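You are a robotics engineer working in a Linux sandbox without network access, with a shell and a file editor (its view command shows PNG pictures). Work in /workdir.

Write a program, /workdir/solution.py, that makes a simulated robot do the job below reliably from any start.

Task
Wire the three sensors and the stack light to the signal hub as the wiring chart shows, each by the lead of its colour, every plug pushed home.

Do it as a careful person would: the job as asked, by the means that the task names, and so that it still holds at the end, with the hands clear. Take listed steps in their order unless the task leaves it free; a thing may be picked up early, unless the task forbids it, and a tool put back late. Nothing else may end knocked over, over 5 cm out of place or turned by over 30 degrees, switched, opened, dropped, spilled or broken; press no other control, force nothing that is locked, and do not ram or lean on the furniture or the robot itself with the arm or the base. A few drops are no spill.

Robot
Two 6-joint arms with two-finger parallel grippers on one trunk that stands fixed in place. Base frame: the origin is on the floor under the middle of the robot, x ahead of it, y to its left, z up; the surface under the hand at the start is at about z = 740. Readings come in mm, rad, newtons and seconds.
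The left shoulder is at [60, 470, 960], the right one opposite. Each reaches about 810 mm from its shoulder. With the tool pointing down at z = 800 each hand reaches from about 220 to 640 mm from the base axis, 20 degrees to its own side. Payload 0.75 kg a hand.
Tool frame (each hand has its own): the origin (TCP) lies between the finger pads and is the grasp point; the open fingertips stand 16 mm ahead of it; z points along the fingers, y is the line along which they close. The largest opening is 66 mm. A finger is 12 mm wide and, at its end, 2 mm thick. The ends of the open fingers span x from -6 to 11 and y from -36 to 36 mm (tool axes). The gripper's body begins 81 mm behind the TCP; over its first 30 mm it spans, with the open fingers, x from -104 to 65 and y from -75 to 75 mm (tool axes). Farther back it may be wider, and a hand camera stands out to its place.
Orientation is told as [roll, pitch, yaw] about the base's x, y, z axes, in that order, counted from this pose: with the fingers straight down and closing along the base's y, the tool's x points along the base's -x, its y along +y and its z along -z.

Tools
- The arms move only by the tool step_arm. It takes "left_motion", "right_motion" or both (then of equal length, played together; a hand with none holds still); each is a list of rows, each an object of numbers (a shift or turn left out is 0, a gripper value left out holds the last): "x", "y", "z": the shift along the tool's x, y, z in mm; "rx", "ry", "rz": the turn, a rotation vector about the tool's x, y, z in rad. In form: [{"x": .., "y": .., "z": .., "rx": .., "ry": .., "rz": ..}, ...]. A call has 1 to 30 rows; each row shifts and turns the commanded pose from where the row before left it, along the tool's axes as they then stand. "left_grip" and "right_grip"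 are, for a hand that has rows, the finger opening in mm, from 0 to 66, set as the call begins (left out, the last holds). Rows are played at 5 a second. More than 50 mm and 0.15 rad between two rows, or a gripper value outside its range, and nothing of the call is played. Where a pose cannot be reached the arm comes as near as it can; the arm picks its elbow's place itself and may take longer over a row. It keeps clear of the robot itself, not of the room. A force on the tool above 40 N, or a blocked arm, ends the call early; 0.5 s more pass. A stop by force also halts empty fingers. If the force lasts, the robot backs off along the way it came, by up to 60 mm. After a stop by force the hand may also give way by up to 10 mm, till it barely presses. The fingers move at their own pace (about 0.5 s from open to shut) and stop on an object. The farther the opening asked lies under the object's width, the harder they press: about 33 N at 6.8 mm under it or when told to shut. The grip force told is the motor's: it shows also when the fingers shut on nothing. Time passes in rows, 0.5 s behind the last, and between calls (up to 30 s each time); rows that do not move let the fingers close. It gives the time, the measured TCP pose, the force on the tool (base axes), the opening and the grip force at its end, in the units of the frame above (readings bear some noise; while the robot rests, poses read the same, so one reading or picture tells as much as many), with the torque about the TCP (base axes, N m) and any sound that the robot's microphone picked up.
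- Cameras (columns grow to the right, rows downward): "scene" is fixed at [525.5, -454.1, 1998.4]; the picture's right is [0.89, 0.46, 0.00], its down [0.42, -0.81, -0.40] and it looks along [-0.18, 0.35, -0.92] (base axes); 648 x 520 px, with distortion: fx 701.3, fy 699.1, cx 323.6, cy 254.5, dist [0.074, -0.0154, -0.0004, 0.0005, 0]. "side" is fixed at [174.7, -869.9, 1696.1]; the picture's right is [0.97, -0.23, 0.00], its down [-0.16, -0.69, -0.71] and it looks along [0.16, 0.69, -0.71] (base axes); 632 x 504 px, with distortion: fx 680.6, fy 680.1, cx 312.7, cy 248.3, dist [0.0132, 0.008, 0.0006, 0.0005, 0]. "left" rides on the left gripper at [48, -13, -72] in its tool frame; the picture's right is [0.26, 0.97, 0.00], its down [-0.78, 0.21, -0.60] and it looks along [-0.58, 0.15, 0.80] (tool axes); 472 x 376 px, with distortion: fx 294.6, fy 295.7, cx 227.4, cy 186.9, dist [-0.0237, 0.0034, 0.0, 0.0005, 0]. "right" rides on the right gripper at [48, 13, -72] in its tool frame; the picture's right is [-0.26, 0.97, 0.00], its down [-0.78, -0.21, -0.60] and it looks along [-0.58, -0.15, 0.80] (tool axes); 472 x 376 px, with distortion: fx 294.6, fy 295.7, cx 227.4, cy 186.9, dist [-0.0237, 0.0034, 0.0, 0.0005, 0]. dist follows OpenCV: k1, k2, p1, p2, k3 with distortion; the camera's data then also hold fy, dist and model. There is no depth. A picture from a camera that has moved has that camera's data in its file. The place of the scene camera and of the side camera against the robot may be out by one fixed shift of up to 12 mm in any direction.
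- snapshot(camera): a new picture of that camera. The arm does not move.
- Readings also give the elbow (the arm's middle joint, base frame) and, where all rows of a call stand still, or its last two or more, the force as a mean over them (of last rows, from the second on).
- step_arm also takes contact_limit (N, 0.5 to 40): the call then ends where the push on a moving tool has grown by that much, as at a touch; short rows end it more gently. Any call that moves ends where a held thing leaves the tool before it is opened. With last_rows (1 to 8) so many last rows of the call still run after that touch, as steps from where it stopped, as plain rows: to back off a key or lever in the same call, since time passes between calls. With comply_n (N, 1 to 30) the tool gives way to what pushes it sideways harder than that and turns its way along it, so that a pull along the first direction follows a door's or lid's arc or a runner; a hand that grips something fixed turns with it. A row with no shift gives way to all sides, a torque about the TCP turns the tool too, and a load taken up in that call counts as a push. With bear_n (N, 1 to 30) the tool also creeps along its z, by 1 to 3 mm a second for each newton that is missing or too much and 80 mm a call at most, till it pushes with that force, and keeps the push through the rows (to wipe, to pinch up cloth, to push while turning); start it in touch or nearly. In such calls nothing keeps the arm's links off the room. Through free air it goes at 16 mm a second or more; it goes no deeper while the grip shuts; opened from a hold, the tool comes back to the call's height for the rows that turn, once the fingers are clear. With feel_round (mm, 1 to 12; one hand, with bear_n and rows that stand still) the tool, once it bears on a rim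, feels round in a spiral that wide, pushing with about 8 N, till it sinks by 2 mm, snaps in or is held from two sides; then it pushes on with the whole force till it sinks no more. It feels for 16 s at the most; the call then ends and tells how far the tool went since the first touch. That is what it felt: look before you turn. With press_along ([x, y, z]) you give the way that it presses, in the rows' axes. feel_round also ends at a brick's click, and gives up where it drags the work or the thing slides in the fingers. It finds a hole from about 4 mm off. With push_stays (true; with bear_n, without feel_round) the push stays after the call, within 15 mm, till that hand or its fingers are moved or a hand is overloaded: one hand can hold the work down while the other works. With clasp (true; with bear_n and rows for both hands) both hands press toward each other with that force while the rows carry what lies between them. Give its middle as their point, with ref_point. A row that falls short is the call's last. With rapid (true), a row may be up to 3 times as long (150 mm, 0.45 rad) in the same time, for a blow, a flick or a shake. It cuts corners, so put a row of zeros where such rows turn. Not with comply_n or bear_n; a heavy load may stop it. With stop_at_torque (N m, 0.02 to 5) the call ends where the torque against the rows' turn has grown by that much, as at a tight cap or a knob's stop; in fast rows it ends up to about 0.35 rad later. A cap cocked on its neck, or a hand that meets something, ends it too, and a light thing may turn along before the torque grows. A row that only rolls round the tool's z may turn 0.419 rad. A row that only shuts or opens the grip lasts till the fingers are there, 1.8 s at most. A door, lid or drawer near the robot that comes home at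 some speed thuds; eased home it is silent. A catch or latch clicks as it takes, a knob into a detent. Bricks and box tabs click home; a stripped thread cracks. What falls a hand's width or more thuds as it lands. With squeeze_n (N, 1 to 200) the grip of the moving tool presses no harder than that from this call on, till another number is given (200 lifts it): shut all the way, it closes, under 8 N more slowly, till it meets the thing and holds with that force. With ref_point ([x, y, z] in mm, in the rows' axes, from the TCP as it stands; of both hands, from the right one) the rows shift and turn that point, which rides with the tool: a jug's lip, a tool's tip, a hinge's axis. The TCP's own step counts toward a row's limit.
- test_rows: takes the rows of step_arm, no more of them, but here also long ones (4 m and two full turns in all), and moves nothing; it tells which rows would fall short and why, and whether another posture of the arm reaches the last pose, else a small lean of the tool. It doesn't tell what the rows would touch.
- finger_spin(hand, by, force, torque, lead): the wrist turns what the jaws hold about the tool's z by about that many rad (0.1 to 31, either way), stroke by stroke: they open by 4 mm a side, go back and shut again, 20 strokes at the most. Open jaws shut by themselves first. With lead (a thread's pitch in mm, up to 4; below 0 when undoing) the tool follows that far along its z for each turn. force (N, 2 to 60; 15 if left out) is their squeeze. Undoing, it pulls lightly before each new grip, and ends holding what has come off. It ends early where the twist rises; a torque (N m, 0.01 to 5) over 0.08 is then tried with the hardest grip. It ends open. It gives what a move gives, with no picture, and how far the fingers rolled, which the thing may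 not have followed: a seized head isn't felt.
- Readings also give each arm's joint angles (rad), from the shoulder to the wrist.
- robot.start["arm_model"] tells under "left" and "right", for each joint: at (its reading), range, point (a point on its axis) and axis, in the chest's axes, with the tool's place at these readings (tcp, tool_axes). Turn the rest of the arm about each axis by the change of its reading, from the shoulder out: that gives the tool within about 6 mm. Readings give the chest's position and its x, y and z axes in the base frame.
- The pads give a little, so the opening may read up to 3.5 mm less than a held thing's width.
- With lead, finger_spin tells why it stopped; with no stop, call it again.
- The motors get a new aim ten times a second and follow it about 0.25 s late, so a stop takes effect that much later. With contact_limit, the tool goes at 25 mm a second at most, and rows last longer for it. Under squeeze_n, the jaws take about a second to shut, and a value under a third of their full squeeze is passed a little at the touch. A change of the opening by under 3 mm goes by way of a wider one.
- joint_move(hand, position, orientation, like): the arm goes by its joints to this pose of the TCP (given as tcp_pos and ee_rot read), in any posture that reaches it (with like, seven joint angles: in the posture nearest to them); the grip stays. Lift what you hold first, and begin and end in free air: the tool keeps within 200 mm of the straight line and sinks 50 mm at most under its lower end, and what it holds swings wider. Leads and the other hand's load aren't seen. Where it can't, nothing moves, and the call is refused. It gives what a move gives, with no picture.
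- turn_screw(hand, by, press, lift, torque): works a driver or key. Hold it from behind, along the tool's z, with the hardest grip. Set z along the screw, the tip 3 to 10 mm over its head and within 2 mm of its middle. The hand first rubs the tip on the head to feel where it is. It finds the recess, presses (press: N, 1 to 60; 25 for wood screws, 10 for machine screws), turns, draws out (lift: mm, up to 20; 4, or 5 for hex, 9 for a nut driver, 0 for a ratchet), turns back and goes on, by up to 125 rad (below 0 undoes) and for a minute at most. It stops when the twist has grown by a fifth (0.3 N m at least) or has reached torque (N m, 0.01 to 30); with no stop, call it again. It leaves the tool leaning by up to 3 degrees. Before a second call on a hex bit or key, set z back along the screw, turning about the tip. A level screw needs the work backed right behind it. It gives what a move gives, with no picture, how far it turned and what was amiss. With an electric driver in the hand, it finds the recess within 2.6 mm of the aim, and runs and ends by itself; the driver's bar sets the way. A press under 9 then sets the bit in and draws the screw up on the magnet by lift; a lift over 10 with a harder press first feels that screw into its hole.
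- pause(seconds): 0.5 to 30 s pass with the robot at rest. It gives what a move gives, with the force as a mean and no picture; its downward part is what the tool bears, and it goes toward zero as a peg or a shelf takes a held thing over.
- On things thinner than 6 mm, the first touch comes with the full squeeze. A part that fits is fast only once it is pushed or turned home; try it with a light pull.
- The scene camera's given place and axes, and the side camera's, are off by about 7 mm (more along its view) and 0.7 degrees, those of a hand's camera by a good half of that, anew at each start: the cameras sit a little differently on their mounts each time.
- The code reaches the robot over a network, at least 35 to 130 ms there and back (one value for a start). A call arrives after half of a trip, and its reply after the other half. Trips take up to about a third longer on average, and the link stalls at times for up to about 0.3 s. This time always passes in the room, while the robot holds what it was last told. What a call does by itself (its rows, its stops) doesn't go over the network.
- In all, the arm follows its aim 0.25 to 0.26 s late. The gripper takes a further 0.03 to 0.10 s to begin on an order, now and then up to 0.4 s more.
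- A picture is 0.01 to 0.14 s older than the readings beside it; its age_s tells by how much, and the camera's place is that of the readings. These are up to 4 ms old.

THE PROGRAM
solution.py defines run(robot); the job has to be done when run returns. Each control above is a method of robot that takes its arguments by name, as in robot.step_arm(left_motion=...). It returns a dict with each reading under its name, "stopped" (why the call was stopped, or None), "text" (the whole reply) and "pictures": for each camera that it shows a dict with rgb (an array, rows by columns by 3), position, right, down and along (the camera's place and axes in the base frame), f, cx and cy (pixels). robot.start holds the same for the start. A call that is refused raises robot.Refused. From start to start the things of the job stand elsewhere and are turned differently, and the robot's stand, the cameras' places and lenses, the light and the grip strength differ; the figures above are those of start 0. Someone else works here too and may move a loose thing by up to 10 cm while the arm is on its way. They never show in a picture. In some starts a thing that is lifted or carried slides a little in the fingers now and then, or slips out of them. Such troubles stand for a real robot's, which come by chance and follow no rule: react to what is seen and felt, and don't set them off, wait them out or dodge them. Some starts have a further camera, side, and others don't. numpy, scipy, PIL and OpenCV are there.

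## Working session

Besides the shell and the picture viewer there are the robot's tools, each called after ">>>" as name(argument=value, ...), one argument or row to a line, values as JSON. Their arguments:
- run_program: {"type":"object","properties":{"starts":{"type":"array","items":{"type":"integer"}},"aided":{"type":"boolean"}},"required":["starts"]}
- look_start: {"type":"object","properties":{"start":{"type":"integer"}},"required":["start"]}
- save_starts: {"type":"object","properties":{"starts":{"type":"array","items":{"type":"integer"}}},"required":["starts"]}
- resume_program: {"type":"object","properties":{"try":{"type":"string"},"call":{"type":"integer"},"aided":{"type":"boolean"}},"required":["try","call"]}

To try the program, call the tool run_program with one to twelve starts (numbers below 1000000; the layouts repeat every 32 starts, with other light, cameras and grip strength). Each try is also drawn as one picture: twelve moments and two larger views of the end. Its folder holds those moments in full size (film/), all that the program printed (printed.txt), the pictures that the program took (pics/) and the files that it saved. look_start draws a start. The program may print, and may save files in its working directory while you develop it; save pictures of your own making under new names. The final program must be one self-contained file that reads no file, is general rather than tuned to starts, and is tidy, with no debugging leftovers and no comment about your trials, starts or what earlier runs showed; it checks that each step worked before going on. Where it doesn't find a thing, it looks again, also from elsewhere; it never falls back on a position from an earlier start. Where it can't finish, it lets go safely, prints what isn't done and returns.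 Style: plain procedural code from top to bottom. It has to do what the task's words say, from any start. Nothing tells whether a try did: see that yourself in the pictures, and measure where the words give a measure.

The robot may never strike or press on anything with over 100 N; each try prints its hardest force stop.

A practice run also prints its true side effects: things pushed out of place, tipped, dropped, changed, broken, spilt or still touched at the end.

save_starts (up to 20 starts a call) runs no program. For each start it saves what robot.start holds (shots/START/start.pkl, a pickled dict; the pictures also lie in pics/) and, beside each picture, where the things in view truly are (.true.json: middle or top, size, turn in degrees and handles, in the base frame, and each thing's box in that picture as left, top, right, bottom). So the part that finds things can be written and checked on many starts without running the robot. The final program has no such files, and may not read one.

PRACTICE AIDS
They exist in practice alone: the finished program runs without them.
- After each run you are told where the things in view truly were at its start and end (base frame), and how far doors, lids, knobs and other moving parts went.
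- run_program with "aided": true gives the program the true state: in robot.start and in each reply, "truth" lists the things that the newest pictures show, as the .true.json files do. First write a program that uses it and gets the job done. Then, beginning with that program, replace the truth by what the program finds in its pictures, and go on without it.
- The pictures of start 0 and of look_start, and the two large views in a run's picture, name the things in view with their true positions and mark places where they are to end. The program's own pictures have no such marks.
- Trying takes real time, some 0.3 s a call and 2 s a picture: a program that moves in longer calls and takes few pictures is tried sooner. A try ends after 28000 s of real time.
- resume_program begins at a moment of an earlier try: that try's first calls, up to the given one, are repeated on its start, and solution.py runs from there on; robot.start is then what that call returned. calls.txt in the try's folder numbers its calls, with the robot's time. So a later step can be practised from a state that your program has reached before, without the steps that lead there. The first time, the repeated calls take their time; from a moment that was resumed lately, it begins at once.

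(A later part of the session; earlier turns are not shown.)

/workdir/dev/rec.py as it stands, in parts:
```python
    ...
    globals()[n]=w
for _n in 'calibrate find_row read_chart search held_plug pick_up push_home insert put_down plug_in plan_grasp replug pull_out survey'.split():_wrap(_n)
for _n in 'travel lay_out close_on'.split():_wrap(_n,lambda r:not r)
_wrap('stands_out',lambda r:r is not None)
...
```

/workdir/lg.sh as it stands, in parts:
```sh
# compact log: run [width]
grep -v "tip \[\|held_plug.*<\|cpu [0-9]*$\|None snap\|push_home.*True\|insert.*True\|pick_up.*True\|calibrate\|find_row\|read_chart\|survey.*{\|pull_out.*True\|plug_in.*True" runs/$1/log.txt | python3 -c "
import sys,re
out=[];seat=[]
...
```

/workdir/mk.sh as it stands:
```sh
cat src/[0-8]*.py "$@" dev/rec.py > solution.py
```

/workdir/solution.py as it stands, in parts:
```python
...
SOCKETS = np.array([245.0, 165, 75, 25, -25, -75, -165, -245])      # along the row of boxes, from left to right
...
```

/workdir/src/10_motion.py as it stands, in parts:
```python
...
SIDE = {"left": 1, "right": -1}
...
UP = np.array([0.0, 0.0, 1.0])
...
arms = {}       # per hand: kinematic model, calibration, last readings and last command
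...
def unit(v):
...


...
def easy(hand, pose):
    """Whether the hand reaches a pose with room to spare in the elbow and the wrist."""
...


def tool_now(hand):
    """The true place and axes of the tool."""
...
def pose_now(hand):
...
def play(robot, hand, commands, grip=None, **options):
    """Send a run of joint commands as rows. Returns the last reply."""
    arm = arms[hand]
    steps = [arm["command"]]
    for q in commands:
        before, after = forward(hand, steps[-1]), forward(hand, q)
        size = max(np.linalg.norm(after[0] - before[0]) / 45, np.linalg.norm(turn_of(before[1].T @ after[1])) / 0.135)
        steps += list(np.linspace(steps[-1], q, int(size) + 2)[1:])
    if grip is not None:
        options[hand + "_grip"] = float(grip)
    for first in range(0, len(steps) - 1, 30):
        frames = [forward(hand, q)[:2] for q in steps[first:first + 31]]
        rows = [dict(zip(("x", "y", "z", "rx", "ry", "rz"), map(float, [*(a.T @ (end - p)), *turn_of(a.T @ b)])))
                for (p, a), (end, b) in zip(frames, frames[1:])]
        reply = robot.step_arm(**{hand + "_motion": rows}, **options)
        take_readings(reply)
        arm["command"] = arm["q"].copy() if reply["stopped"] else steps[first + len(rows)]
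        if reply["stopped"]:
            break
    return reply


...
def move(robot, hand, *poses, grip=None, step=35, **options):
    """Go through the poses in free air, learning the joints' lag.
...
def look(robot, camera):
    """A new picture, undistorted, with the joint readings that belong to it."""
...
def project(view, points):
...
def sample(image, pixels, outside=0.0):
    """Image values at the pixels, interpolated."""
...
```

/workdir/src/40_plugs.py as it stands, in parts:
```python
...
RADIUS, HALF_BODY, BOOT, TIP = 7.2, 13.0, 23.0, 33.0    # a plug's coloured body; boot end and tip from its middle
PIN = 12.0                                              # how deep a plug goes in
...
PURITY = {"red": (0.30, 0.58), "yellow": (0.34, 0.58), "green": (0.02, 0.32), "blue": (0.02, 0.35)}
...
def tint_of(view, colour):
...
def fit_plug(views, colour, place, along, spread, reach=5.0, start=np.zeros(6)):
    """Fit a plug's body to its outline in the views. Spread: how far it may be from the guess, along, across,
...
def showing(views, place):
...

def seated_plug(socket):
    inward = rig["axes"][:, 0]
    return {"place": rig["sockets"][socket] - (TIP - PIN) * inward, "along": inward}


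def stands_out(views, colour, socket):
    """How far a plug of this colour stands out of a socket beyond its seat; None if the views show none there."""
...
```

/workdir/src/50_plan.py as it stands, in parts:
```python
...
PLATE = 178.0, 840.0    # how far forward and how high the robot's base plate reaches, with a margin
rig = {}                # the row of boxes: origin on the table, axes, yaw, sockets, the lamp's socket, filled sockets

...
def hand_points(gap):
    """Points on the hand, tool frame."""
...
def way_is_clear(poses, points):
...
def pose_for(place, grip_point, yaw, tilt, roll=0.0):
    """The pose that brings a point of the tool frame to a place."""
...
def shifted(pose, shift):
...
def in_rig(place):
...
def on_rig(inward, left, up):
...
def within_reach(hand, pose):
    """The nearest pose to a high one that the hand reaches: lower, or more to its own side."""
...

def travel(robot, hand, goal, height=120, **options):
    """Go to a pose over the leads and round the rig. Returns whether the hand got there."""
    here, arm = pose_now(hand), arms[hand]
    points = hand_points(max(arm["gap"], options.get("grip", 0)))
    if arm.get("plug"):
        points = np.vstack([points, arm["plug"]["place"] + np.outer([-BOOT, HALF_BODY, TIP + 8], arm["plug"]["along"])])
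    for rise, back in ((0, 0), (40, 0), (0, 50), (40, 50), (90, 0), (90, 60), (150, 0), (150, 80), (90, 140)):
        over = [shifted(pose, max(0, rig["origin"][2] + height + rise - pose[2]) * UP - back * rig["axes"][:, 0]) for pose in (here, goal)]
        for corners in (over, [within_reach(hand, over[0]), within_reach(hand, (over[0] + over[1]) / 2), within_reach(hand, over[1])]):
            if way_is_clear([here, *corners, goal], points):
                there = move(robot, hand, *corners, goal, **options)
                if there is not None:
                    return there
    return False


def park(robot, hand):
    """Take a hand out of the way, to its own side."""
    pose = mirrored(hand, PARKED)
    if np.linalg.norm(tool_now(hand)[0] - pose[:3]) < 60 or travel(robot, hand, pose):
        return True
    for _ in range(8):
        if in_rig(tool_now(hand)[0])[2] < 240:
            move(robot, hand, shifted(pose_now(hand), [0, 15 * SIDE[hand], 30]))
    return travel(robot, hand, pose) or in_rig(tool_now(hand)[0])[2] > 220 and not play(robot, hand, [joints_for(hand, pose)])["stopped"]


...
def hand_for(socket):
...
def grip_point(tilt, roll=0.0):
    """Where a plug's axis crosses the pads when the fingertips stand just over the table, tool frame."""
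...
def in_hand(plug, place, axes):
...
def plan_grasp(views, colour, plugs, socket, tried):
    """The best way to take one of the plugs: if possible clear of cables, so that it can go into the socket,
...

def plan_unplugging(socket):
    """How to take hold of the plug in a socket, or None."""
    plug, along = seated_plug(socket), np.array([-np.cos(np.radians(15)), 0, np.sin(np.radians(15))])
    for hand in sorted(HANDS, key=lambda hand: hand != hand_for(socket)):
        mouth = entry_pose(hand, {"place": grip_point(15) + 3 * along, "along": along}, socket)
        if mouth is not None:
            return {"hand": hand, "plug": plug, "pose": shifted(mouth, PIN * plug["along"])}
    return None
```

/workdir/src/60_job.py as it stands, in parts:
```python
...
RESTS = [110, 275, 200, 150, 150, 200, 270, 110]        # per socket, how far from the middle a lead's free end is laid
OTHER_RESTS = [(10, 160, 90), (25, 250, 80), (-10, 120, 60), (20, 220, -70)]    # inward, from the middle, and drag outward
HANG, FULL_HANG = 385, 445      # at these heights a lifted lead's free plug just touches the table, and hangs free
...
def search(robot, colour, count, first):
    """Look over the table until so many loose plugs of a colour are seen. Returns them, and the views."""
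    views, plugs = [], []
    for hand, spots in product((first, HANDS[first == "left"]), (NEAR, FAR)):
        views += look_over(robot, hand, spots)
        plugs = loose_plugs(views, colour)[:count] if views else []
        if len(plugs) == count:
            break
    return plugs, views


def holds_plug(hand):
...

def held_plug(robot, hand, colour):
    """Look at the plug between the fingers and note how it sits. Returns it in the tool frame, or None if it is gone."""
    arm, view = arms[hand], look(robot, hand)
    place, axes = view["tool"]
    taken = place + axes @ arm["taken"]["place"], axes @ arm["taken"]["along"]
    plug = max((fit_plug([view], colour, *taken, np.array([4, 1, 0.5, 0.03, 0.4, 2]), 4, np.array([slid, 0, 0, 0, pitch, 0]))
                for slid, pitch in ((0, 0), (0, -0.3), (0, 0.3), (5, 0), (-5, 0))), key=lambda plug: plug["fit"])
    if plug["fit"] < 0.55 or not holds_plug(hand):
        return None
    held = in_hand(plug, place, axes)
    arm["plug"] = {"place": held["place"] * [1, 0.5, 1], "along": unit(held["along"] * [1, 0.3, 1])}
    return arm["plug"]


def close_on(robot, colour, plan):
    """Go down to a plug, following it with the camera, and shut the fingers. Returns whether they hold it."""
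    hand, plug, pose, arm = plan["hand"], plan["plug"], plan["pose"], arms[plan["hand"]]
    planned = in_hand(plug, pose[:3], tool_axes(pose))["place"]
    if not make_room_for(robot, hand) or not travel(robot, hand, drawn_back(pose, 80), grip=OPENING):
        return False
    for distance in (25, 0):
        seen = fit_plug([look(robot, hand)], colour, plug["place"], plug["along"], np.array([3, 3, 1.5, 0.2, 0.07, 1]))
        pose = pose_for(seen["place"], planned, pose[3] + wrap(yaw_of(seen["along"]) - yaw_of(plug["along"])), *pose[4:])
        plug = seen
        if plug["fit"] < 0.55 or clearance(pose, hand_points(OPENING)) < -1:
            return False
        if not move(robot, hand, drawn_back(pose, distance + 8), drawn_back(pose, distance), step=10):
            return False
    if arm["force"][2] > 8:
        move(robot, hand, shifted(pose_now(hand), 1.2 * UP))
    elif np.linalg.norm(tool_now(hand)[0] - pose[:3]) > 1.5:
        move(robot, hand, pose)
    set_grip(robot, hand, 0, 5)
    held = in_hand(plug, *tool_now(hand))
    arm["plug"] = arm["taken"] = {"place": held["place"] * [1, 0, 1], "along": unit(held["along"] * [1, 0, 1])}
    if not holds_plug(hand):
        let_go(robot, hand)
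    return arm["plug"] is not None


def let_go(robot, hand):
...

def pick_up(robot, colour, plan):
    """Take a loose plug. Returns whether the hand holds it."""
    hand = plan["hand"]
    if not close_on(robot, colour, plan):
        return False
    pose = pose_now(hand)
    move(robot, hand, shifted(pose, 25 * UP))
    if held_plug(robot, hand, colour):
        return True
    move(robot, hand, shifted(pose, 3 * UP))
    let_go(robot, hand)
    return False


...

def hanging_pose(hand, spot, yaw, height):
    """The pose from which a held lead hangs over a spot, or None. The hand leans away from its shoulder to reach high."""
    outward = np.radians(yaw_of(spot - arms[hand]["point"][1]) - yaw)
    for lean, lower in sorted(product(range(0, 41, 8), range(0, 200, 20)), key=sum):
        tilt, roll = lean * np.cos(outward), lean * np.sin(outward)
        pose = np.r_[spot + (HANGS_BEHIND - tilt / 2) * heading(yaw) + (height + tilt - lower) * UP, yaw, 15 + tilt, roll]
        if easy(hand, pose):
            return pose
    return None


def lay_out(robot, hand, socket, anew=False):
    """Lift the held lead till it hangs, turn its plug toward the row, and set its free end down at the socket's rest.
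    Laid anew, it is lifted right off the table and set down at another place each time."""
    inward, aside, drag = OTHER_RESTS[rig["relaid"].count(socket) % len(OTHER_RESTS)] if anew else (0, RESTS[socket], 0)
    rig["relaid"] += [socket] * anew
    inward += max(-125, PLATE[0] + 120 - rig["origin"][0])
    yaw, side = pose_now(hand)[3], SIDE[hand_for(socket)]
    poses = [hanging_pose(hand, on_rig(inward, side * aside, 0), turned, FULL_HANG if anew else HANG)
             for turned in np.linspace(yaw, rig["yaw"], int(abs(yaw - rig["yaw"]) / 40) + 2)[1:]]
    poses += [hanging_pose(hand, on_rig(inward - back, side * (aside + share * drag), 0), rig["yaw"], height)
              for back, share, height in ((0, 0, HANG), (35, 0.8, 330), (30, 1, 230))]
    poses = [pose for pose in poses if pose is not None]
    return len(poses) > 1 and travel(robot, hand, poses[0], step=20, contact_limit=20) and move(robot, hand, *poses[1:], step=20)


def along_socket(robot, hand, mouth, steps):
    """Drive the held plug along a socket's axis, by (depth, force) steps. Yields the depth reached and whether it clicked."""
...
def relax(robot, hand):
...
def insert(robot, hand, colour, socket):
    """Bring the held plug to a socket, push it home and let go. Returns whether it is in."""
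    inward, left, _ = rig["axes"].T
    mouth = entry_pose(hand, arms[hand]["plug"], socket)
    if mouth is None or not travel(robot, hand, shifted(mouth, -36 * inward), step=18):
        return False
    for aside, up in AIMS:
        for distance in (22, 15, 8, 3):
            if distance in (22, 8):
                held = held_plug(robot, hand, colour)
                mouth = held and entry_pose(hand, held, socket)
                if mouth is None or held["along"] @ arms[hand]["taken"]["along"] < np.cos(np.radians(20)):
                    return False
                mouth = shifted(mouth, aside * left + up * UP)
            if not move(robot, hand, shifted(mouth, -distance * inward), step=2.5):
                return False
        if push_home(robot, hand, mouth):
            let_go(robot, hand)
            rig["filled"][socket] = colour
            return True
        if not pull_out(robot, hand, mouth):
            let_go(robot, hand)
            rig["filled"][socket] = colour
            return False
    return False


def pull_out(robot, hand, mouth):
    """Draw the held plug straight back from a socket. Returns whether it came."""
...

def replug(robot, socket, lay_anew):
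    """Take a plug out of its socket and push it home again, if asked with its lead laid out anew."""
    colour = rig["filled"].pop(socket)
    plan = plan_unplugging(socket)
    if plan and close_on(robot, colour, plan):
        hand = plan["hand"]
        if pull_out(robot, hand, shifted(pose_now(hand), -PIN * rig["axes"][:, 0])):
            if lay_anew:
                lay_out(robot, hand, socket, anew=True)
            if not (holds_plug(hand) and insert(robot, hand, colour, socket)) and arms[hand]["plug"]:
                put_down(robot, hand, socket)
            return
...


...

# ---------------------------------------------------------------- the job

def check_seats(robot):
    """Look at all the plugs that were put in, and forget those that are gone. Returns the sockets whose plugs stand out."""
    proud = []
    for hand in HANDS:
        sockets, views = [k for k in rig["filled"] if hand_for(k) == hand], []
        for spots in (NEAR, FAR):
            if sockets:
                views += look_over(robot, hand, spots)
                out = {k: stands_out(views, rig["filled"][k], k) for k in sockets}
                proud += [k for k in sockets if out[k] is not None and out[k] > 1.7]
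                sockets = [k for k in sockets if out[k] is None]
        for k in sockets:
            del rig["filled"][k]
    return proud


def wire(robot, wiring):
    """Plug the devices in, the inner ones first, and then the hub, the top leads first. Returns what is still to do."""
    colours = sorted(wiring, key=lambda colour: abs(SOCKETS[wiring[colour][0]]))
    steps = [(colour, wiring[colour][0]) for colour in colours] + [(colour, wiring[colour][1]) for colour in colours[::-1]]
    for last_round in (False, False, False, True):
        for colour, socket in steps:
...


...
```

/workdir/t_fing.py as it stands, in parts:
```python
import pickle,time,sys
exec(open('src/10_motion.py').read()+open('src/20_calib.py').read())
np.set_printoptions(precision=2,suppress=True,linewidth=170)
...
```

```bash
cd /workdir && cp -r src src_019 && python3 - <<'E'
def sub(p,*pairs):
    s=open(p).read()
    for a,b in pairs:
        assert s.count(a)==1,(p,a,s.count(a))
        s=s.replace(a,b)
    open(p,'w').write(s)
def between(p,a,b):
    s=open(p).read();return s[s.index(a):s.index(b)]

sub('src/10_motion.py',
('''        arm["command"] = arm["q"].copy() if reply["stopped"] else steps[first + len(rows)]
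        if reply["stopped"]:
''','''        arm["stopped"] = bool(reply["stopped"])
        arm["command"] = arm["q"].copy() if arm["stopped"] else steps[first + len(rows)]
        if arm["stopped"]:
'''))

sub('src/40_plugs.py',
('''def seated_plug(socket):''','''def lies_under_cable(view, colour, plug):
    """Whether a view shows another lead across a plug."""
    across = np.outer([-4, 0, 4], unit(np.cross(plug["along"], view["place"] - plug["place"])))
    pixels = project(view, plug["place"] + np.outer(np.arange(-12, 20, 1.5), plug["along"])[:, None] + across)
    return any(sample(tint_of(view, other), pixels).sum() > 5 for other in PURITY if other != colour)


def seated_plug(socket):'''))

P='src/50_plan.py'
sub(P,(between(P,'def travel','def park'),'''def travel(robot, hand, goal, height=120, **options):
    """Go to a pose over the leads and round the rig.
    Returns True when there, False if stopped on the way, and None if there is no way."""
    here, arm, inward = pose_now(hand), arms[hand], rig["axes"][:, 0]
    points = hand_points(max(arm["gap"], options.get("grip", 0)))
    if arm.get("plug"):
        points = np.vstack([points, arm["plug"]["place"] + np.outer([-BOOT, HALF_BODY, TIP + 8], arm["plug"]["along"])])
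    for retreat, (rise, back) in product((0, 40), DETOURS):
        start = shifted(here, -retreat * inward)
        over = [shifted(pose, max(0, rig["origin"][2] + height + rise - pose[2]) * UP - back * inward) for pose in (start, goal)]
        for corners in (over, [within_reach(hand, pose) for pose in np.linspace(*over, 3)]):
            way = [start] * (retreat > 0) + [*corners, goal]
            there = move(robot, hand, *way, **options) if way_is_clear([here, *way], points) else None
            if there is not None:
                return there
    return None


'''),
('''rig = {}  ''','''DETOURS = [(0, 0), (40, 0), (0, 50), (40, 50), (90, 0), (90, 60), (150, 0), (150, 80), (90, 140)]      # up and back
rig = {}  '''),
('''def plan_unplugging(socket):
    """How to take hold''','''def plan_for_seated(socket):
    """How to take hold'''))

P='src/60_job.py'
sub(P,
('OTHER_RESTS = [(10, 160, 90), (25, 250, 80), (-10, 120, 60), (20, 220, -70)]','OTHER_RESTS = [(-25, 160, 90), (-5, 250, 80), (-40, 120, 60), (0, 200, -70)]'),
('''    """Look over the table until so many loose plugs of a colour are seen. Returns them, and the views."""''',
 '''    """Look over the table until so many loose plugs of a colour are well seen. Returns them, and the views."""'''),
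('''        if len(plugs) == count:
''','''        if len(plugs) == count and any(len(showing(views, plug["place"])) > 2 for plug in plugs):
'''),
(between(P,'def held_plug','def close_on'),'''def held_plug(hand, colour, view):
    """Note how the plug in a view sits between the fingers. Returns it in the tool frame, or None if it is gone."""
    arm, (place, axes) = arms[hand], view["tool"]
    taken = place + axes @ arm["taken"]["place"], axes @ arm["taken"]["along"]
    plug = max((fit_plug([view], colour, *taken, np.array([4, 1, 0.5, 0.03, 0.4, 2]), 4, np.array([slid, 0, 0, 0, pitch, 0]))
                for slid, pitch in ((0, 0), (0, -0.3), (0, 0.3), (5, 0), (-5, 0))), key=lambda plug: plug["fit"])
    if plug["fit"] < 0.55 or not holds_plug(hand):
        return None
    held = in_hand(plug, place, axes)
    arm["plug"] = {"place": held["place"] * [1, 0.5, 1], "along": unit(held["along"] * [1, 0.3, 1])}
    return arm["plug"]


'''),
(between(P,'def pick_up','def hanging_pose'),'''def pick_up(robot, colour, plan, wary):
    """Take a loose plug and draw it clear of the row. Returns whether the hand holds it well; if wary, that means
    with no other lead lying across it."""
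    hand, plug = plan["hand"], plan["plug"]
    if not close_on(robot, colour, plan):
        return False
    nearest = max(in_rig(plug["place"] + end * plug["along"])[0] for end in (-BOOT, TIP))
    pose = shifted(pose_now(hand), 4 * UP - np.clip(nearest + 55, 0, 55) * rig["axes"][:, 0])
    move(robot, hand, pose, shifted(pose, 21 * UP), step=20)
    view = look(robot, hand)
    held, (place, axes) = held_plug(hand, colour, view), view["tool"]
    if held and np.linalg.norm(held["place"] - grip_point(15)) < 13:
        if not (wary and lies_under_cable(view, colour, {"place": place + axes @ held["place"], "along": axes @ held["along"]})):
            return True
    move(robot, hand, pose)
    let_go(robot, hand)
    return False


def put_down(robot, hand, socket):
    """Lay a held plug on the table and open the fingers: near a socket, or under the hand if its lead has caught."""
    arm, yaw, left = arms[hand], rig["yaw"], np.clip(SOCKETS[socket], -215, 215)
    if arm["stopped"]:
        yaw, left = pose_now(hand)[3], in_rig(tool_now(hand)[0])[1]
    tilt = np.clip(np.degrees(np.arctan2(arm["plug"]["along"][2], -arm["plug"]["along"][0])), -10, 35)
    for aside, inward in product(range(0, 280, 40), (-120, -140, -160)) if arm["gap"] > 2 else []:
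        pose = pose_for(on_rig(inward, left + SIDE[hand] * aside, 12), arm["plug"]["place"], yaw, tilt)
        if easy(hand, pose) and travel(robot, hand, pose, 0 if arm["stopped"] else 120, step=18, contact_limit=SNAG) is not None:
            break
    let_go(robot, hand)


'''),
('AIMS = ','SNAG = 22                       # the pull, in N, at which a carried lead counts as caught\nAIMS = '),
('''    return len(poses) > 1 and travel(robot, hand, poses[0], step=20, contact_limit=20) and move(robot, hand, *poses[1:], step=20)
''','''    if len(poses) > 1 and travel(robot, hand, poses[0], step=20, contact_limit=SNAG):
        move(robot, hand, *poses[1:], step=20)
'''),
('''shifted(mouth, -36 * inward), step=18):''','''shifted(mouth, -36 * inward), step=18, contact_limit=SNAG):'''),
('''held = held_plug(robot, hand, colour)
                mouth''','''held = held_plug(hand, colour, look(robot, hand))
                mouth'''),
(between(P,'def replug','# ---------------------------------------------------------------- the job'),'''def deliver(robot, hand, colour, socket):
    """Put the held plug into a socket or, failing that, back on the table."""
    if not (holds_plug(hand) and insert(robot, hand, colour, socket)) and arms[hand]["plug"]:
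        put_down(robot, hand, socket)


def replug(robot, socket, lay_anew):
    """Take a plug out of its socket and push it home again, if asked with its lead laid out anew."""
    colour = rig["filled"].pop(socket)
    plan = plan_for_seated(socket)
    if plan and close_on(robot, colour, plan):
        hand = plan["hand"]
        if pull_out(robot, hand, shifted(pose_now(hand), -PIN * rig["axes"][:, 0])):
            if lay_anew:
                lay_out(robot, hand, socket, anew=True)
            deliver(robot, hand, colour, socket)
            return
        let_go(robot, hand)
    rig["filled"][socket] = colour


def press_home(robot, socket):
    """Take hold of the plug in a socket and push it once more, as a tug on its lead may have eased it out."""
    colour = rig["filled"].pop(socket)
    plan = plan_for_seated(socket)
    if plan and close_on(robot, colour, plan):
        hand = plan["hand"]
        list(along_socket(robot, hand, shifted(pose_now(hand), -PIN * rig["axes"][:, 0]), [(PIN, 8), (PIN + 1, 15), (PIN + 2, 20)]))
        relax(robot, hand)
        let_go(robot, hand)
    rig["filled"][socket] = colour


def plug_in(robot, colour, socket):
    """Put one of a lead's loose plugs into a socket. If the last loose one lies badly, lay the lead out anew first."""
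    tried = []
    for attempt in range(8):
        seated = [k for k, other in rig["filled"].items() if other == colour]
        plugs, views = search(robot, colour, 2 - len(seated), hand_for(socket))
        if stands_out(views, colour, socket) is not None:
            rig["filled"][socket] = colour
            return
        plan = plan_grasp(views, colour, plugs, socket, tried)
        if seated and (not plan or attempt < 6 and (plan["cost"] > 45 or len(tried) > 1)):
            replug(robot, seated[0], lay_anew=True)
            tried = []
        elif plan:
            tried.append(plan)
            if pick_up(robot, colour, plan, wary=attempt < 4):
                if not seated:
                    lay_out(robot, plan["hand"], socket)
                deliver(robot, plan["hand"], colour, socket)
        if socket in rig["filled"] or not plan and not seated and attempt:
            return


'''),
(between(P,'    for last_round in','def run'),'''    proud = []
    for _ in range(4):
        for socket in proud:
            replug(robot, socket, lay_anew=False)
        for colour, socket in steps:
            if socket not in rig["filled"]:
                plug_in(robot, colour, socket)
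        for socket in sorted(rig["filled"], reverse=True):
            press_home(robot, socket)
        proud = check_seats(robot)
        undone = [(colour, socket) for colour, socket in steps if socket in proud or socket not in rig["filled"]]
        if not undone:
            break
    return undone


'''))
sub('dev/rec.py',("'travel lay_out close_on'","'travel close_on'"),("replug pull_out","replug press_home pull_out"))
E
sed -i 's/grep -v "tip/grep -v "plug_in.*None\\|press_home\\|tip/' lg.sh; sh mk.sh; python3 -c "import ast;ast.parse(open('solution.py').read())"; grep -n "plan_unplugging\|held_plug(" solution.py
```

```text
1041:def held_plug(hand, colour, view):
1096:    held, (place, axes) = held_plug(hand, colour, view), view["tool"]
1182:                held = held_plug(hand, colour, look(robot, hand))
```

>>> run_program(
  starts=[2005,2039,2073,2096,2122,2145,2181,2215],
)

```text
start 2005: the program ran to its end; ended at 1179 s after 660 calls; force stops 0; side effects: none; picture: runs/020_start2005/film.png
truly, at the start (base frame, mm): yellow lead middle [439.0, 103.0, 743.0]; yellow plug middle [325.0, 100.0, 747.0], turned 108.0 degrees; yellow plug middle [344.0, 39.0, 747.0], turned 108.0 degrees; green lead middle [447.0, 346.0, 743.0]; green plug middle [341.0, 301.0, 747.0], turned 129.0 degrees; green plug middle [381.0, 252.0, 747.0], turned 129.0 degrees; red lead middle [493.0, -174.0, 788.0]; red plug middle [418.0, -178.0, 747.0], turned 90.0 degrees; red plug middle [417.0, -242.0, 747.0], turned 90.0 degrees; blue lead middle [420.0, -167.0, 743.0]; blue plug middle [337.0, -88.0, 747.0], turned 62.0 degrees; blue plug middle [308.0, -145.0, 747.0], turned 62.0 degrees; wiring chart middle [716.0, -78.0, 873.0],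 turned -89.0 degrees
truly, at the end (base frame, mm): yellow lead middle [389.0, 136.0, 759.0]; yellow plug middle [489.0, 25.0, 785.0], turned -90.0 degrees; yellow plug middle [489.0, 244.0, 784.0], turned -88.0 degrees; green lead middle [434.0, 94.0, 785.0]; green plug middle [489.0, 75.0, 785.0], turned -90.0 degrees; green plug middle [489.0, 165.0, 785.0], turned -89.0 degrees; red lead middle [439.0, -68.0, 781.0]; red plug middle [489.0, -165.0, 785.0], turned 90.0 degrees; red plug middle [489.0, -75.0, 785.0], turned 89.0 degrees; blue lead middle [391.0, -123.0, 773.0]; blue plug middle [489.0, -25.0, 785.0], turned 89.0 degrees; blue plug middle [489.0, -245.0, 785.0], turned -90.0 degrees; red wiping cloth middle [430.0, 648.0, 756.0], its own corners [[322.0, 686.0, 742.0], [322.0, 614.0, 741.0], [529.0, 564.0, 761.0], [428.0, 723.0, 748.0]], 35% lying open
All four leads are wired as the chart shows, and all eight plugs are home.
real 1284 s {7: 'blue', 6: 'red', 5: 'red', 4: 'blue', 3: 'yellow', 2: 'green', 1: 'green', 0: 'yellow'}

start 2039: the program ran to its end; ended at 1068 s after 627 calls; force stops 0; side effects: none; picture: runs/020_start2039/film.png
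truly, at the start (base frame, mm): yellow lead middle [384.0, 217.0, 743.0]; yellow plug middle [269.0, 218.0, 747.0], turned 106.0 degrees; yellow plug middle [286.0, 157.0, 747.0], turned 106.0 degrees; green lead middle [417.0, 233.0, 763.0]; green plug middle [353.0, 335.0, 747.0], turned 66.0 degrees; green plug middle [326.0, 278.0, 747.0], turned 65.0 degrees; red lead middle [421.0, -310.0, 743.0]; red plug middle [344.0, -226.0, 747.0], turned 59.0 degrees; red plug middle [310.0, -280.0, 747.0], turned 59.0 degrees; blue lead middle [356.0, 45.0, 743.0]; blue plug middle [250.0, 4.0, 747.0], turned 127.0 degrees; blue plug middle [289.0, -47.0, 747.0], turned 127.0 degrees; wiring chart middle [736.0, 86.0, 873.0], turned -86.0 degrees
truly, at the end (base frame, mm): yellow lead middle [340.0, 186.0, 759.0]; yellow plug middle [439.0, 75.0, 785.0], turned -91.0 degrees; yellow plug middle [439.0, 295.0, 785.0], turned -90.0 degrees; green lead middle [329.0, 191.0, 774.0]; green plug middle [439.0, 125.0, 785.0], turned -89.0 degrees; green plug middle [439.0, 215.0, 785.0], turned -89.0 degrees; red lead middle [367.0, -47.0, 771.0]; red plug middle [439.0, -115.0, 785.0], turned -90.0 degrees; red plug middle [439.0, -25.0, 785.0], turned -90.0 degrees; blue lead middle [344.0, -78.0, 764.0]; blue plug middle [439.0, -195.0, 785.0], turned -91.0 degrees; blue plug middle [439.0, 25.0, 785.0], turned -90.0 degrees; knurled clamp ring middle [505.0, -490.0, 756.0], turned 90.0 degrees; red wiping cloth middle [380.0, 698.0, 756.0], its own corners [[272.0, 736.0, 742.0], [272.0, 664.0, 741.0], [479.0, 614.0, 761.0], [378.0, 773.0, 748.0]], 35% lying open
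All four leads are wired as the chart shows, and all eight plugs are home.
real 1079 s {7: 'blue', 6: 'red', 5: 'red', 4: 'blue', 3: 'yellow', 2: 'green', 1: 'green', 0: 'yellow'}

start 2073: the program ran to its end; ended at 1435 s after 820 calls; force stops 0; side effects: none; picture: runs/020_start2073/film.png
truly, at the start (base frame, mm): yellow lead middle [382.0, 72.0, 743.0]; yellow plug middle [305.0, 156.0, 747.0], turned 59.0 degrees; yellow plug middle [272.0, 101.0, 747.0], turned 59.0 degrees; green lead middle [387.0, 225.0, 743.0]; green plug middle [305.0, 305.0, 747.0], turned 61.0 degrees; green plug middle [275.0, 249.0, 747.0], turned 61.0 degrees; red lead middle [433.0, -212.0, 743.0]; red plug middle [367.0, -203.0, 747.0], turned 82.0 degrees; red plug middle [359.0, -267.0, 747.0], turned 82.0 degrees; blue lead middle [414.0, -16.0, 770.0]; blue plug middle [312.0, -35.0, 747.0], turned 110.0 degrees; blue plug middle [334.0, -95.0, 747.0], turned 110.0 degrees; wiring chart middle [664.0, 47.0, 873.0], turned -88.0 degrees
truly, at the end (base frame, mm): yellow lead middle [338.0, 186.0, 761.0]; yellow plug middle [439.0, 75.0, 785.0], turned -91.0 degrees; yellow plug middle [439.0, 295.0, 785.0], turned -90.0 degrees; green lead middle [332.0, 172.0, 761.0]; green plug middle [439.0, 125.0, 786.0], turned -90.0 degrees; green plug middle [439.0, 215.0, 785.0], turned -90.0 degrees; red lead middle [361.0, -91.0, 774.0]; red plug middle [439.0, -25.0, 785.0], turned -90.0 degrees; red plug middle [439.0, -115.0, 785.0], turned -90.0 degrees; blue lead middle [339.0, -81.0, 771.0]; blue plug middle [439.0, -194.0, 785.0], turned -91.0 degrees; blue plug middle [439.0, 25.0, 785.0], turned -91.0 degrees; knurled clamp ring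 middle [505.0, -490.0, 756.0], turned 90.0 degrees; red wiping cloth middle [380.0, 698.0, 756.0], its own corners [[272.0, 736.0, 742.0], [272.0, 664.0, 741.0], [479.0, 614.0, 761.0], [378.0, 773.0, 748.0]], 35% lying open
All four leads are wired as the chart shows, and all eight plugs are home.
real 1409 s {7: 'blue', 6: 'red', 5: 'red', 4: 'blue', 3: 'yellow', 2: 'green', 1: 'green', 0: 'yellow'}

start 2096: the program ran to its end; ended at 1222 s after 664 calls; force stops 1, the hardest at 40 N; side effects: none; picture: runs/020_start2096/film.png
truly, at the start (base frame, mm): yellow lead middle [446.0, 128.0, 743.0]; yellow plug middle [334.0, 104.0, 747.0], turned 118.0 degrees; yellow plug middle [364.0, 48.0, 747.0], turned 118.0 degrees; green lead middle [532.0, 364.0, 743.0]; green plug middle [421.0, 336.0, 747.0], turned 120.0 degrees; green plug middle [453.0, 281.0, 747.0], turned 120.0 degrees; red lead middle [495.0, -204.0, 743.0]; red plug middle [385.0, -170.0, 747.0], turned 120.0 degrees; red plug middle [417.0, -225.0, 747.0], turned 120.0 degrees; blue lead middle [538.0, -84.0, 743.0]; blue plug middle [486.0, -63.0, 747.0], turned 89.0 degrees; blue plug middle [485.0, -126.0, 747.0], turned 89.0 degrees
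truly, at the end (base frame, mm): yellow lead middle [439.0, 135.0, 759.0]; yellow plug middle [539.0, 25.0, 785.0], turned -89.0 degrees; yellow plug middle [539.0, 245.0, 784.0], turned -89.0 degrees; green lead middle [432.0, 121.0, 761.0]; green plug middle [539.0, 75.0, 784.0], turned -90.0 degrees; green plug middle [539.0, 165.0, 785.0], turned -90.0 degrees; red lead middle [467.0, -110.0, 775.0]; red plug middle [539.0, -165.0, 785.0], turned -90.0 degrees; red plug middle [539.0, -75.0, 785.0], turned 90.0 degrees; blue lead middle [483.0, -109.0, 787.0]; blue plug middle [539.0, -25.0, 785.0], turned 90.0 degrees; blue plug middle [539.0, -245.0, 785.0], turned -90.0 degrees
All four leads are wired as the chart shows, and all eight plugs are home.
real 1287 s {7: 'blue', 6: 'red', 5: 'red', 4: 'blue', 3: 'yellow', 2: 'green', 1: 'green', 0: 'yellow'}

start 2122: the program ran to its end; ended at 1327 s after 770 calls; force stops 0; side effects: none; picture: runs/020_start2122/film.png
truly, at the start (base frame, mm): yellow lead middle [472.0, 25.0, 755.0]; yellow plug middle [381.0, 25.0, 747.0], turned 128.0 degrees; yellow plug middle [414.0, -26.0, 747.0], turned 124.0 degrees; green lead middle [486.0, 196.0, 743.0]; green plug middle [415.0, 209.0, 747.0], turned 117.0 degrees; green plug middle [444.0, 152.0, 747.0], turned 117.0 degrees; red lead middle [395.0, -325.0, 743.0]; red plug middle [291.0, -276.0, 747.0], turned 81.0 degrees; red plug middle [281.0, -339.0, 747.0], turned 81.0 degrees; blue lead middle [412.0, -1.0, 743.0]; blue plug middle [305.0, -42.0, 747.0], turned 128.0 degrees; blue plug middle [344.0, -93.0, 747.0], turned 127.0 degrees; wiring chart middle [762.0, -169.0, 873.0], turned -73.0 degrees
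truly, at the end (base frame, mm): yellow lead middle [404.0, 52.0, 781.0]; yellow plug middle [489.0, 195.0, 785.0], turned -90.0 degrees; yellow plug middle [489.0, -25.0, 784.0], turned 89.0 degrees; green lead middle [432.0, 115.0, 791.0]; green plug middle [489.0, 115.0, 786.0], turned 92.0 degrees; green plug middle [489.0, 26.0, 785.0], turned -92.0 degrees; red lead middle [408.0, -180.0, 771.0]; red plug middle [489.0, -215.0, 785.0], turned -90.0 degrees; red plug middle [489.0, -125.0, 785.0], turned -90.0 degrees; blue lead middle [419.0, -213.0, 787.0]; blue plug middle [489.0, -295.0, 785.0], turned -90.0 degrees; blue plug middle [489.0, -75.0, 785.0], turned 91.0 degrees; red wiping cloth middle [430.0, 598.0, 756.0], its own corners [[322.0, 636.0, 742.0], [322.0, 564.0, 741.0], [529.0, 514.0, 761.0], [428.0, 673.0, 748.0]], 35% lying open
All four leads are wired as the chart shows, and all eight plugs are home.
real 1346 s {7: 'blue', 6: 'red', 5: 'red', 4: 'blue', 3: 'yellow', 2: 'green', 1: 'green', 0: 'yellow'}

start 2145: the program ran to its end; ended at 1652 s after 933 calls; force stops 1, the hardest at 40 N; side effects: none; picture: runs/020_start2145/film.png
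truly, at the start (base frame, mm): yellow lead middle [448.0, -102.0, 744.0]; yellow plug middle [384.0, 5.0, 747.0], turned 59.0 degrees; yellow plug middle [351.0, -49.0, 747.0], turned 59.0 degrees; green lead middle [488.0, 151.0, 743.0]; green plug middle [420.0, 194.0, 747.0], turned 97.0 degrees; green plug middle [427.0, 131.0, 747.0], turned 97.0 degrees; red lead middle [409.0, -238.0, 743.0]; red plug middle [298.0, -265.0, 747.0], turned 119.0 degrees; red plug middle [329.0, -320.0, 747.0], turned 119.0 degrees; blue lead middle [411.0, -110.0, 743.0]; blue plug middle [296.0, -108.0, 747.0], turned 105.0 degrees; blue plug middle [313.0, -170.0, 747.0], turned 105.0 degrees
truly, at the end (base frame, mm): yellow lead middle [431.0, 39.0, 775.0]; yellow plug middle [489.0, -75.0, 785.0], turned 89.0 degrees; yellow plug middle [489.0, 146.0, 785.0], turned -92.0 degrees; green lead middle [416.0, 19.0, 772.0]; green plug middle [489.0, 65.0, 785.0], turned 90.0 degrees; green plug middle [489.0, -26.0, 784.0], turned -88.0 degrees; red lead middle [418.0, -182.0, 781.0]; red plug middle [489.0, -265.0, 785.0], turned -90.0 degrees; red plug middle [489.0, -175.0, 785.0], turned -90.0 degrees; blue lead middle [391.0, -232.0, 758.0]; blue plug middle [489.0, -345.0, 785.0], turned -90.0 degrees; blue plug middle [489.0, -125.0, 785.0], turned -90.0 degrees; red wiping cloth middle [430.0, 548.0, 756.0], its own corners [[322.0, 586.0, 742.0], [322.0, 514.0, 741.0], [529.0, 464.0, 761.0], [428.0, 623.0, 748.0]], 35% lying open
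All four leads are wired as the chart shows, and all eight plugs are home.
real 1805 s {7: 'blue', 6: 'red', 5: 'red', 4: 'blue', 3: 'yellow', 2: 'green', 1: 'green', 0: 'yellow'}

start 2181: the program ran to its end; ended at 1118 s after 619 calls; force stops 0; side effects: none; picture: runs/020_start2181/film.png
truly, at the start (base frame, mm): yellow lead middle [377.0, 27.0, 743.0]; yellow plug middle [292.0, 42.0, 747.0], turned 109.0 degrees; yellow plug middle [313.0, -19.0, 747.0], turned 109.0 degrees; green lead middle [356.0, 192.0, 743.0]; green plug middle [252.0, 202.0, 747.0], turned 102.0 degrees; green plug middle [265.0, 140.0, 747.0], turned 102.0 degrees; red lead middle [349.0, -270.0, 743.0]; red plug middle [239.0, -254.0, 747.0], turned 121.0 degrees; red plug middle [272.0, -309.0, 747.0], turned 121.0 degrees; blue lead middle [365.0, -126.0, 743.0]; blue plug middle [273.0, -120.0, 747.0], turned 124.0 degrees; blue plug middle [308.0, -173.0, 747.0], turned 124.0 degrees; wiring chart middle [625.0, 62.0, 873.0], turned -82.0 degrees
truly, at the end (base frame, mm): yellow lead middle [335.0, 60.0, 782.0]; yellow plug middle [389.0, -25.0, 785.0], turned 90.0 degrees; yellow plug middle [389.0, 195.0, 785.0], turned 90.0 degrees; green lead middle [314.0, 57.0, 780.0]; green plug middle [389.0, 25.0, 785.0], turned 90.0 degrees; green plug middle [389.0, 115.0, 785.0], turned -90.0 degrees; red lead middle [314.0, -181.0, 779.0]; red plug middle [389.0, -215.0, 785.0], turned -90.0 degrees; red plug middle [389.0, -125.0, 785.0], turned 91.0 degrees; blue lead middle [306.0, -171.0, 757.0]; blue plug middle [389.0, -295.0, 785.0], turned -90.0 degrees; blue plug middle [389.0, -75.0, 785.0], turned -90.0 degrees; red wiping cloth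 middle [330.0, 598.0, 756.0], its own corners [[222.0, 636.0, 742.0], [222.0, 564.0, 741.0], [429.0, 514.0, 761.0], [328.0, 673.0, 748.0]], 35% lying open; knurled clamp ring middle [455.0, -590.0, 756.0], turned 90.0 degrees
All four leads are wired as the chart shows, and all eight plugs are home.
real 1206 s {7: 'blue', 6: 'red', 5: 'red', 4: 'blue', 3: 'yellow', 2: 'green', 1: 'green', 0: 'yellow'}

start 2215: the program ran to its end; ended at 1035 s after 571 calls; force stops 0; side effects: none; picture: runs/020_start2215/film.png
truly, at the start (base frame, mm): yellow lead middle [408.0, 134.0, 743.0]; yellow plug middle [334.0, 186.0, 747.0], turned 60.0 degrees; yellow plug middle [301.0, 131.0, 747.0], turned 60.0 degrees; green lead middle [398.0, 334.0, 743.0]; green plug middle [297.0, 394.0, 747.0], turned 82.0 degrees; green plug middle [288.0, 330.0, 747.0], turned 82.0 degrees; red lead middle [370.0, -272.0, 743.0]; red plug middle [294.0, -187.0, 747.0], turned 58.0 degrees; red plug middle [260.0, -241.0, 747.0], turned 58.0 degrees; blue lead middle [387.0, -26.0, 743.0]; blue plug middle [279.0, 11.0, 747.0], turned 87.0 degrees; blue plug middle [276.0, -53.0, 747.0], turned 87.0 degrees; wiring chart middle [695.0, 152.0, 873.0], turned -83.0 degrees
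truly, at the end (base frame, mm): yellow lead middle [348.0, 177.0, 759.0]; yellow plug middle [439.0, 75.0, 785.0], turned -90.0 degrees; yellow plug middle [439.0, 295.0, 785.0], turned -90.0 degrees; green lead middle [349.0, 165.0, 772.0]; green plug middle [439.0, 125.0, 785.0], turned 90.0 degrees; green plug middle [439.0, 215.0, 785.0], turned 90.0 degrees; red lead middle [335.0, -81.0, 758.0]; red plug middle [439.0, -115.0, 785.0], turned -90.0 degrees; red plug middle [439.0, -25.0, 785.0], turned -89.0 degrees; blue lead middle [338.0, -82.0, 762.0]; blue plug middle [439.0, -195.0, 785.0], turned -90.0 degrees; blue plug middle [439.0, 25.0, 784.0], turned -90.0 degrees; red wiping cloth middle [380.0, 698.0, 756.0], its own corners [[272.0, 736.0, 742.0], [272.0, 664.0, 741.0], [479.0, 614.0, 761.0], [378.0, 773.0, 748.0]], 35% lying open; knurled clamp ring middle [505.0, -490.0, 756.0], turned 90.0 degrees
All four leads are wired as the chart shows, and all eight plugs are home.
real 1060 s {7: 'blue', 6: 'red', 5: 'red', 4: 'blue', 3: 'yellow', 2: 'green', 1: 'green', 0: 'yellow'}
```

```bash
cd /workdir; for r in 2096 2145 2073 2122; do echo == $r; sh lg.sh 020_start$r 175; done; grep -c "close_on.*{.*\[.*\]} -> False" runs/020*/log.txt
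```

```text
== 2096
[101] search red 2 right -> [[<[-165 -167 8] y-151 p1 f100>, <[-134 -222 9 ] y-151 p1 f100>], 6v] | plan r y201 tilt 9 r0 cost 4.1} | miss
[153] search green 2 left -> [[<[-129 338 7] y-151 p1 f97>, <[-97 283 7] y-150 p1 f95>], 6v] | plan l y-150 tilt 15 r0 cost 0.0}
[192] search yellow 2 left -> [[<[-187 50 9] y-153 p2 f100>, <[-216 106 8] y-153 p2 f99>], 6v] | plan l y-153 tilt 16 r0 cost 0.0}
[232] search blue 2 right -> [[<[-65 -126 8] y178 p0 f93>, <[-63 -62 7] y178 p0 f92>], 6v] | plan r y178 tilt -9 r0 cost 31.2}
[244] insert right blue 7 -> False
[244] travel right [436 -218 759 -0 -10 0 ] 120 -> None
[247] put_down right 7 -> None
[259] search blue 2 right -> [[<[-141 -218 11] y-12 p-6 f100>, <[-80 -144 22] y6 p-35 f100>], 6v] | plan r y-12 tilt 8 r0 cost 4.7} | miss | miss
[293] insert right blue 7 -> False
[296] put_down right 7 -> None
[308] search blue 2 right -> [[<[-119 -216 8] y9 p0 f100>, <[-110 -143 14] y28 p-18 f100>], 6v] | plan r y27 tilt -2 r0 cost 5.3}
[348] search blue 1 right -> [[<[-109 -60 8] y88 p0 f99>], 6v] | plan r y88 tilt 15 r0 cost 0.0} | miss
[395] search yellow 1 left -> [[<[-101 4 7] y-60 p-0 f100>], 6v] | plan l y-59 tilt 14 r0 cost 0.0}
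[431] search green 1 left -> [[<[-49 257 8] y65 p-0 f90>], 6v]
[431] plan None
[439] !! None pop
[459] replug 1 -> None
[471] search green 1 left -> [[<[-174 179 8] y-53 p-3 f98>], 6v] | plan l y-52 tilt 12 r0 cost 0.0}
[509] search red 1 right -> [[<[-171 -227 8] y-116 p-1 f100>], 6v] | plan r y-116 tilt 13 r0 cost 0.0}
[597] !! stopped in row 2 (left hand): the force on the tool passed its limit at 40 N 
seats 3:-0.3 2:-0.4 1:0.43 0:0.62 7:0.07 6:-0.2 5:0.06 4:0.27
[664] rss 360 cpu 93.02062813
== 2145
[72] travel left [417 -77 849 0 20 0] 110 -> None
[74] travel left [427 -77 807 0 42 0] 0 -> None
[101] search red 2 right -> [[<[-202 -161 6] y-152 p2 f100>, <[-171 -216 7 ] y-151 p1 f100>], 6v] | plan r y207 tilt 16 r10 cost 5.0}
[143] search green 2 left -> [[<[-80 294 6] y-174 p-1 f95>, <[-72 231 6] y-174 p-1 f94>], 6v] | plan l y-160 tilt 13 r0 cost 9.2}
[182] search yellow 2 left -> [[<[-148 48 6] y149 p-2 f99>, <[-115 102 6] y149 p-1 f98>], 6v] | plan l y-211 tilt -1 r0 cost 9.8}
[196] insert left yellow 0 -> False
[199] put_down left 0 -> None
[211] search yellow 2 left -> [[<[-70 199 6] y18 p1 f95>, <[-89 208 6] y42 p-0 f78>], 6v] | plan l y3 tilt 15 r0 cost 8.4}
[250] search blue 2 right -> [[<[-186 -68 6] y-165 p-0 f100>, <[-202 -8 6] y-165 p0 f100>], 6v] | plan r y194 tilt 15 r0 cost 0.0}
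[290] search blue 1 right -> [[<[-140 -97 9] y42 p-5 f100>], 6v] | plan r y41 tilt 9 r0 cost 0.7}
[328] search yellow 1 left -> [[<[-129 217 6] y93 p3 f93>], 6v] | plan l y85 tilt 17 r0 cost 17.3}
[365] search green 1 left -> [[<[-55 256 6] y30 p-0 f82>], 6v] | plan l y23 tilt 29 r0 cost 52.6}
[375] !! None pop
[380] insert left green 1 -> False
[380] travel left [381 62 768 -0 -10 0 ] 120 -> None
[383] put_down left 1 -> None
[383] replug 1 -> None
[432] search green 2 left -> [[], 24v]
[432] plan None
[444] search red 1 right -> [[<[-80 -192 7] y-47 p-1 f87>], 6v] | plan r y-54 tilt 14 r0 cost 5.3}
seats 3:-0.3 0:-0.9 7:0.28 6:0.17 5:-0.1 4:-0.2
[583] search green 2 left -> [[<[-20 148 7] y-42 p0 f100>, <[-46 305 6] y32 p-0 f100>], 6v] | plan l y32 tilt 21 r0 cost 5.8} | miss | miss | miss
[653] insert left green 1 -> False
[656] put_down left 1 -> None
[680] search green 2 left -> [[<[-116 171 9] y3 p-9 f100>, <[-53 220 19] y-156 p25 f67>], 12v] | plan l y2 tilt 6 r0 cost 1.1} | miss | miss | miss
[758] search green 1 left -> [[<[-51 226 13] y82 p-19 f80>], 6v] | plan l y82 tilt 11 r-18 cost 20.1}
[767] close_on green {left <[-51 226 13] y82 p-19 f80> y82 tilt 11 r-18 cost 20.1} -> False
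[767] pick_up green {left <[-51 226 13] y82 p-19 f80> y82 tilt 11 r-18 cost 20.1} -> False
[779] search green 1 left -> [[<[-47 221 10] y78 p-9 f81>], 6v] | plan l y77 tilt 20 r-18 cost 20.6}
[866] !! stopped in row 2 (left hand): the force on the tool passed its limit at 40 N 
seats 3:-0.2 2:-0.1 1:0.09 0:-0.4 7:0.25 6:0.55 5:0.20 4:-0.1
[933] rss 365 cpu 117.259414857
== 2073
[101] search red 2 right -> [[<[-82 -253 8] y171 p1 f95>, <[-90 -317 8] y172 p1 f94>], 6v] | plan r y171 tilt 15 r0 cost 5.4}
[142] search green 2 left -> [[<[-145 253 6] y151 p-0 f99>, <[-175 196 7] y151 p-1 f98>], 6v] | plan l y-202 tilt 7 r0 cost 4.1}
[181] search yellow 2 left -> [[<[-146 103 7] y149 p1 f99>, <[-179 48 7] y149 p1 f97>], 6v] | plan l y-211 tilt 16 r0 cost 0.0}
[234] search blue 2 right -> [[<[-235 -34 7] y135 p-0 f99>, <[-157 7 6] y123 p1 f98>], 12v] | plan r y122 tilt 15 r0 cost 0.0}
[311] search blue 1 right -> [[], 24v]
[311] plan None
[321] !! None pop
[340] replug 7 -> None
[352] search blue 1 right -> [[<[-138 -168 9 ] y42 p1 f94>], 6v] | plan r y41 tilt 16 r0 cost 21.3}
[364] pick_up blue {right <[-138 -168 9 ] y42 p1 f94> y41 tilt 16 r0 cost 21.3} -> False
[413] search blue 1 right -> [[], 24v]
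[413] plan None
[423] !! None pop
[442] replug 7 -> None
[454] search blue 1 right -> [[<[-176 -241 8 ] y45 p0 f99>], 6v] | plan r y45 tilt 15 r18 cost 9.7}
[491] search yellow 1 left -> [[<[-152 70 6] y-54 p2 f99>], 6v] | plan l y-54 tilt 16 r0 cost 0.0}
[566] search green 1 left -> [[], 24v]
[566] plan None
[576] !! None pop
[594] replug 1 -> None
[606] search green 1 left -> [[<[-136 168 6] y-46 p-1 f100>], 6v] | plan l y-46 tilt 7 r0 cost 4.8}
[615] insert left green 2 -> False
[618] put_down left 2 -> None
[630] search green 1 left -> [[<[-114 71 7] y-21 p-1 f100>], 6v] | plan l y-21 tilt 13 r0 cost 1.6}
[668] search red 1 right -> [[<[-134 -242 8] y-61 p0 f100>], 6v] | plan r y-60 tilt 15 r0 cost 0.0}
seats 3:-0.0 2:-0.6 1:0.17 0:-0.2 7:0.15 6:-0.1 5:-0.5 4:0.15
[820] rss 367 cpu 98.548626862
== 2122
[101] search red 2 right -> [[<[-208 -227 6] y170 p1 f100>, <[-218 -290 6] y170 p1 f98>], 6v] | plan r y170 tilt 16 r0 cost 0.0}
[141] search green 2 left -> [[<[-55 203 7] y-153 p0 f95>, <[-84 260 6] y-153 p0 f94>], 6v] | plan l y-152 tilt 0 r0 cost 12.0}
[152] insert left green 1 -> False
[155] put_down left 1 -> None
[167] search green 2 left -> [[<[-147 251 7] y47 p-0 f100>, <[-119 163 7] y8 p1 f100>], 6v] | plan l y7 tilt 15 r0 cost 0.9}
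[205] search yellow 2 left -> [[<[-119 77 7 ] y-143 p2 f100>, <[-86 26 7] y-146 p1 f99>], 6v] | plan l y-142 tilt 16 r0 cost 4.0}
[258] search blue 2 right -> [[<[-156 -40 6] y-143 p0 f98>, <[-195 10 6] y-143 p1 f97>], 12v] | plan r y217 tilt 9 r0 cost 1.8}
[300] search blue 1 right -> [[<[-154 -57 6] y129 p1 f100>], 6v] | plan r y129 tilt 16 r0 cost 0.0} | miss
[348] search yellow 1 left -> [[<[-151 135 13 ] y-70 p-17 f100>], 6v] | plan l y-69 tilt -2 r0 cost 1.3}
[356] close_on yellow {left <[-151 135 13 ] y-70 p-17 f100> y-69 tilt -2 r0 cost 1.3} -> False
[356] pick_up yellow {left <[-151 135 13 ] y-70 p-17 f100> y-69 tilt -2 r0 cost 1.3} -> False
[368] search yellow 1 left -> [[<[-147 125 6] y-84 p1 f100>], 6v] | plan l y-98 tilt 15 r0 cost 20.5}
[407] search green 1 left -> [[<[-157 268 6] y93 p-0 f100>], 6v] | plan l y92 tilt 14 r0 cost 0.0}
[445] search red 1 right -> [[<[-45 -231 6] y-58 p-1 f89>], 6v] | plan r y-58 tilt 29 r10 cost 11.6}
[551] close_on green {left [481 115 801 -0 15 0 ]} -> False
seats 3:-0.4 2:-0.6 1:1.81 0:-0.3 7:0.50 6:0.38 5:-0.4 4:-1.2
[599] !! None pop
[605] insert left green 1 -> False
[605] travel left [385 114 767 -0 -10 0 ] 120 -> None
[608] put_down left 1 -> None
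[608] replug 1 -> None
[620] search green 1 left -> [[<[-82 106 12] y26 p-17 f98>], 6v] | plan l y26 tilt 4 r0 cost 3.8}
seats 3:-0.0 2:-0.6 1:0.10 0:-0.1 7:0.22 6:0.25 5:-0.1 4:-0.7
[770] rss 371 cpu 98.744637397
runs/020_start2005/log.txt:0
runs/020_start2039/log.txt:0
runs/020_start2073/log.txt:0
runs/020_start2096/log.txt:0
runs/020_start2122/log.txt:1
runs/020_start2145/log.txt:0
runs/020_start2181/log.txt:0
runs/020_start2215/log.txt:0
```

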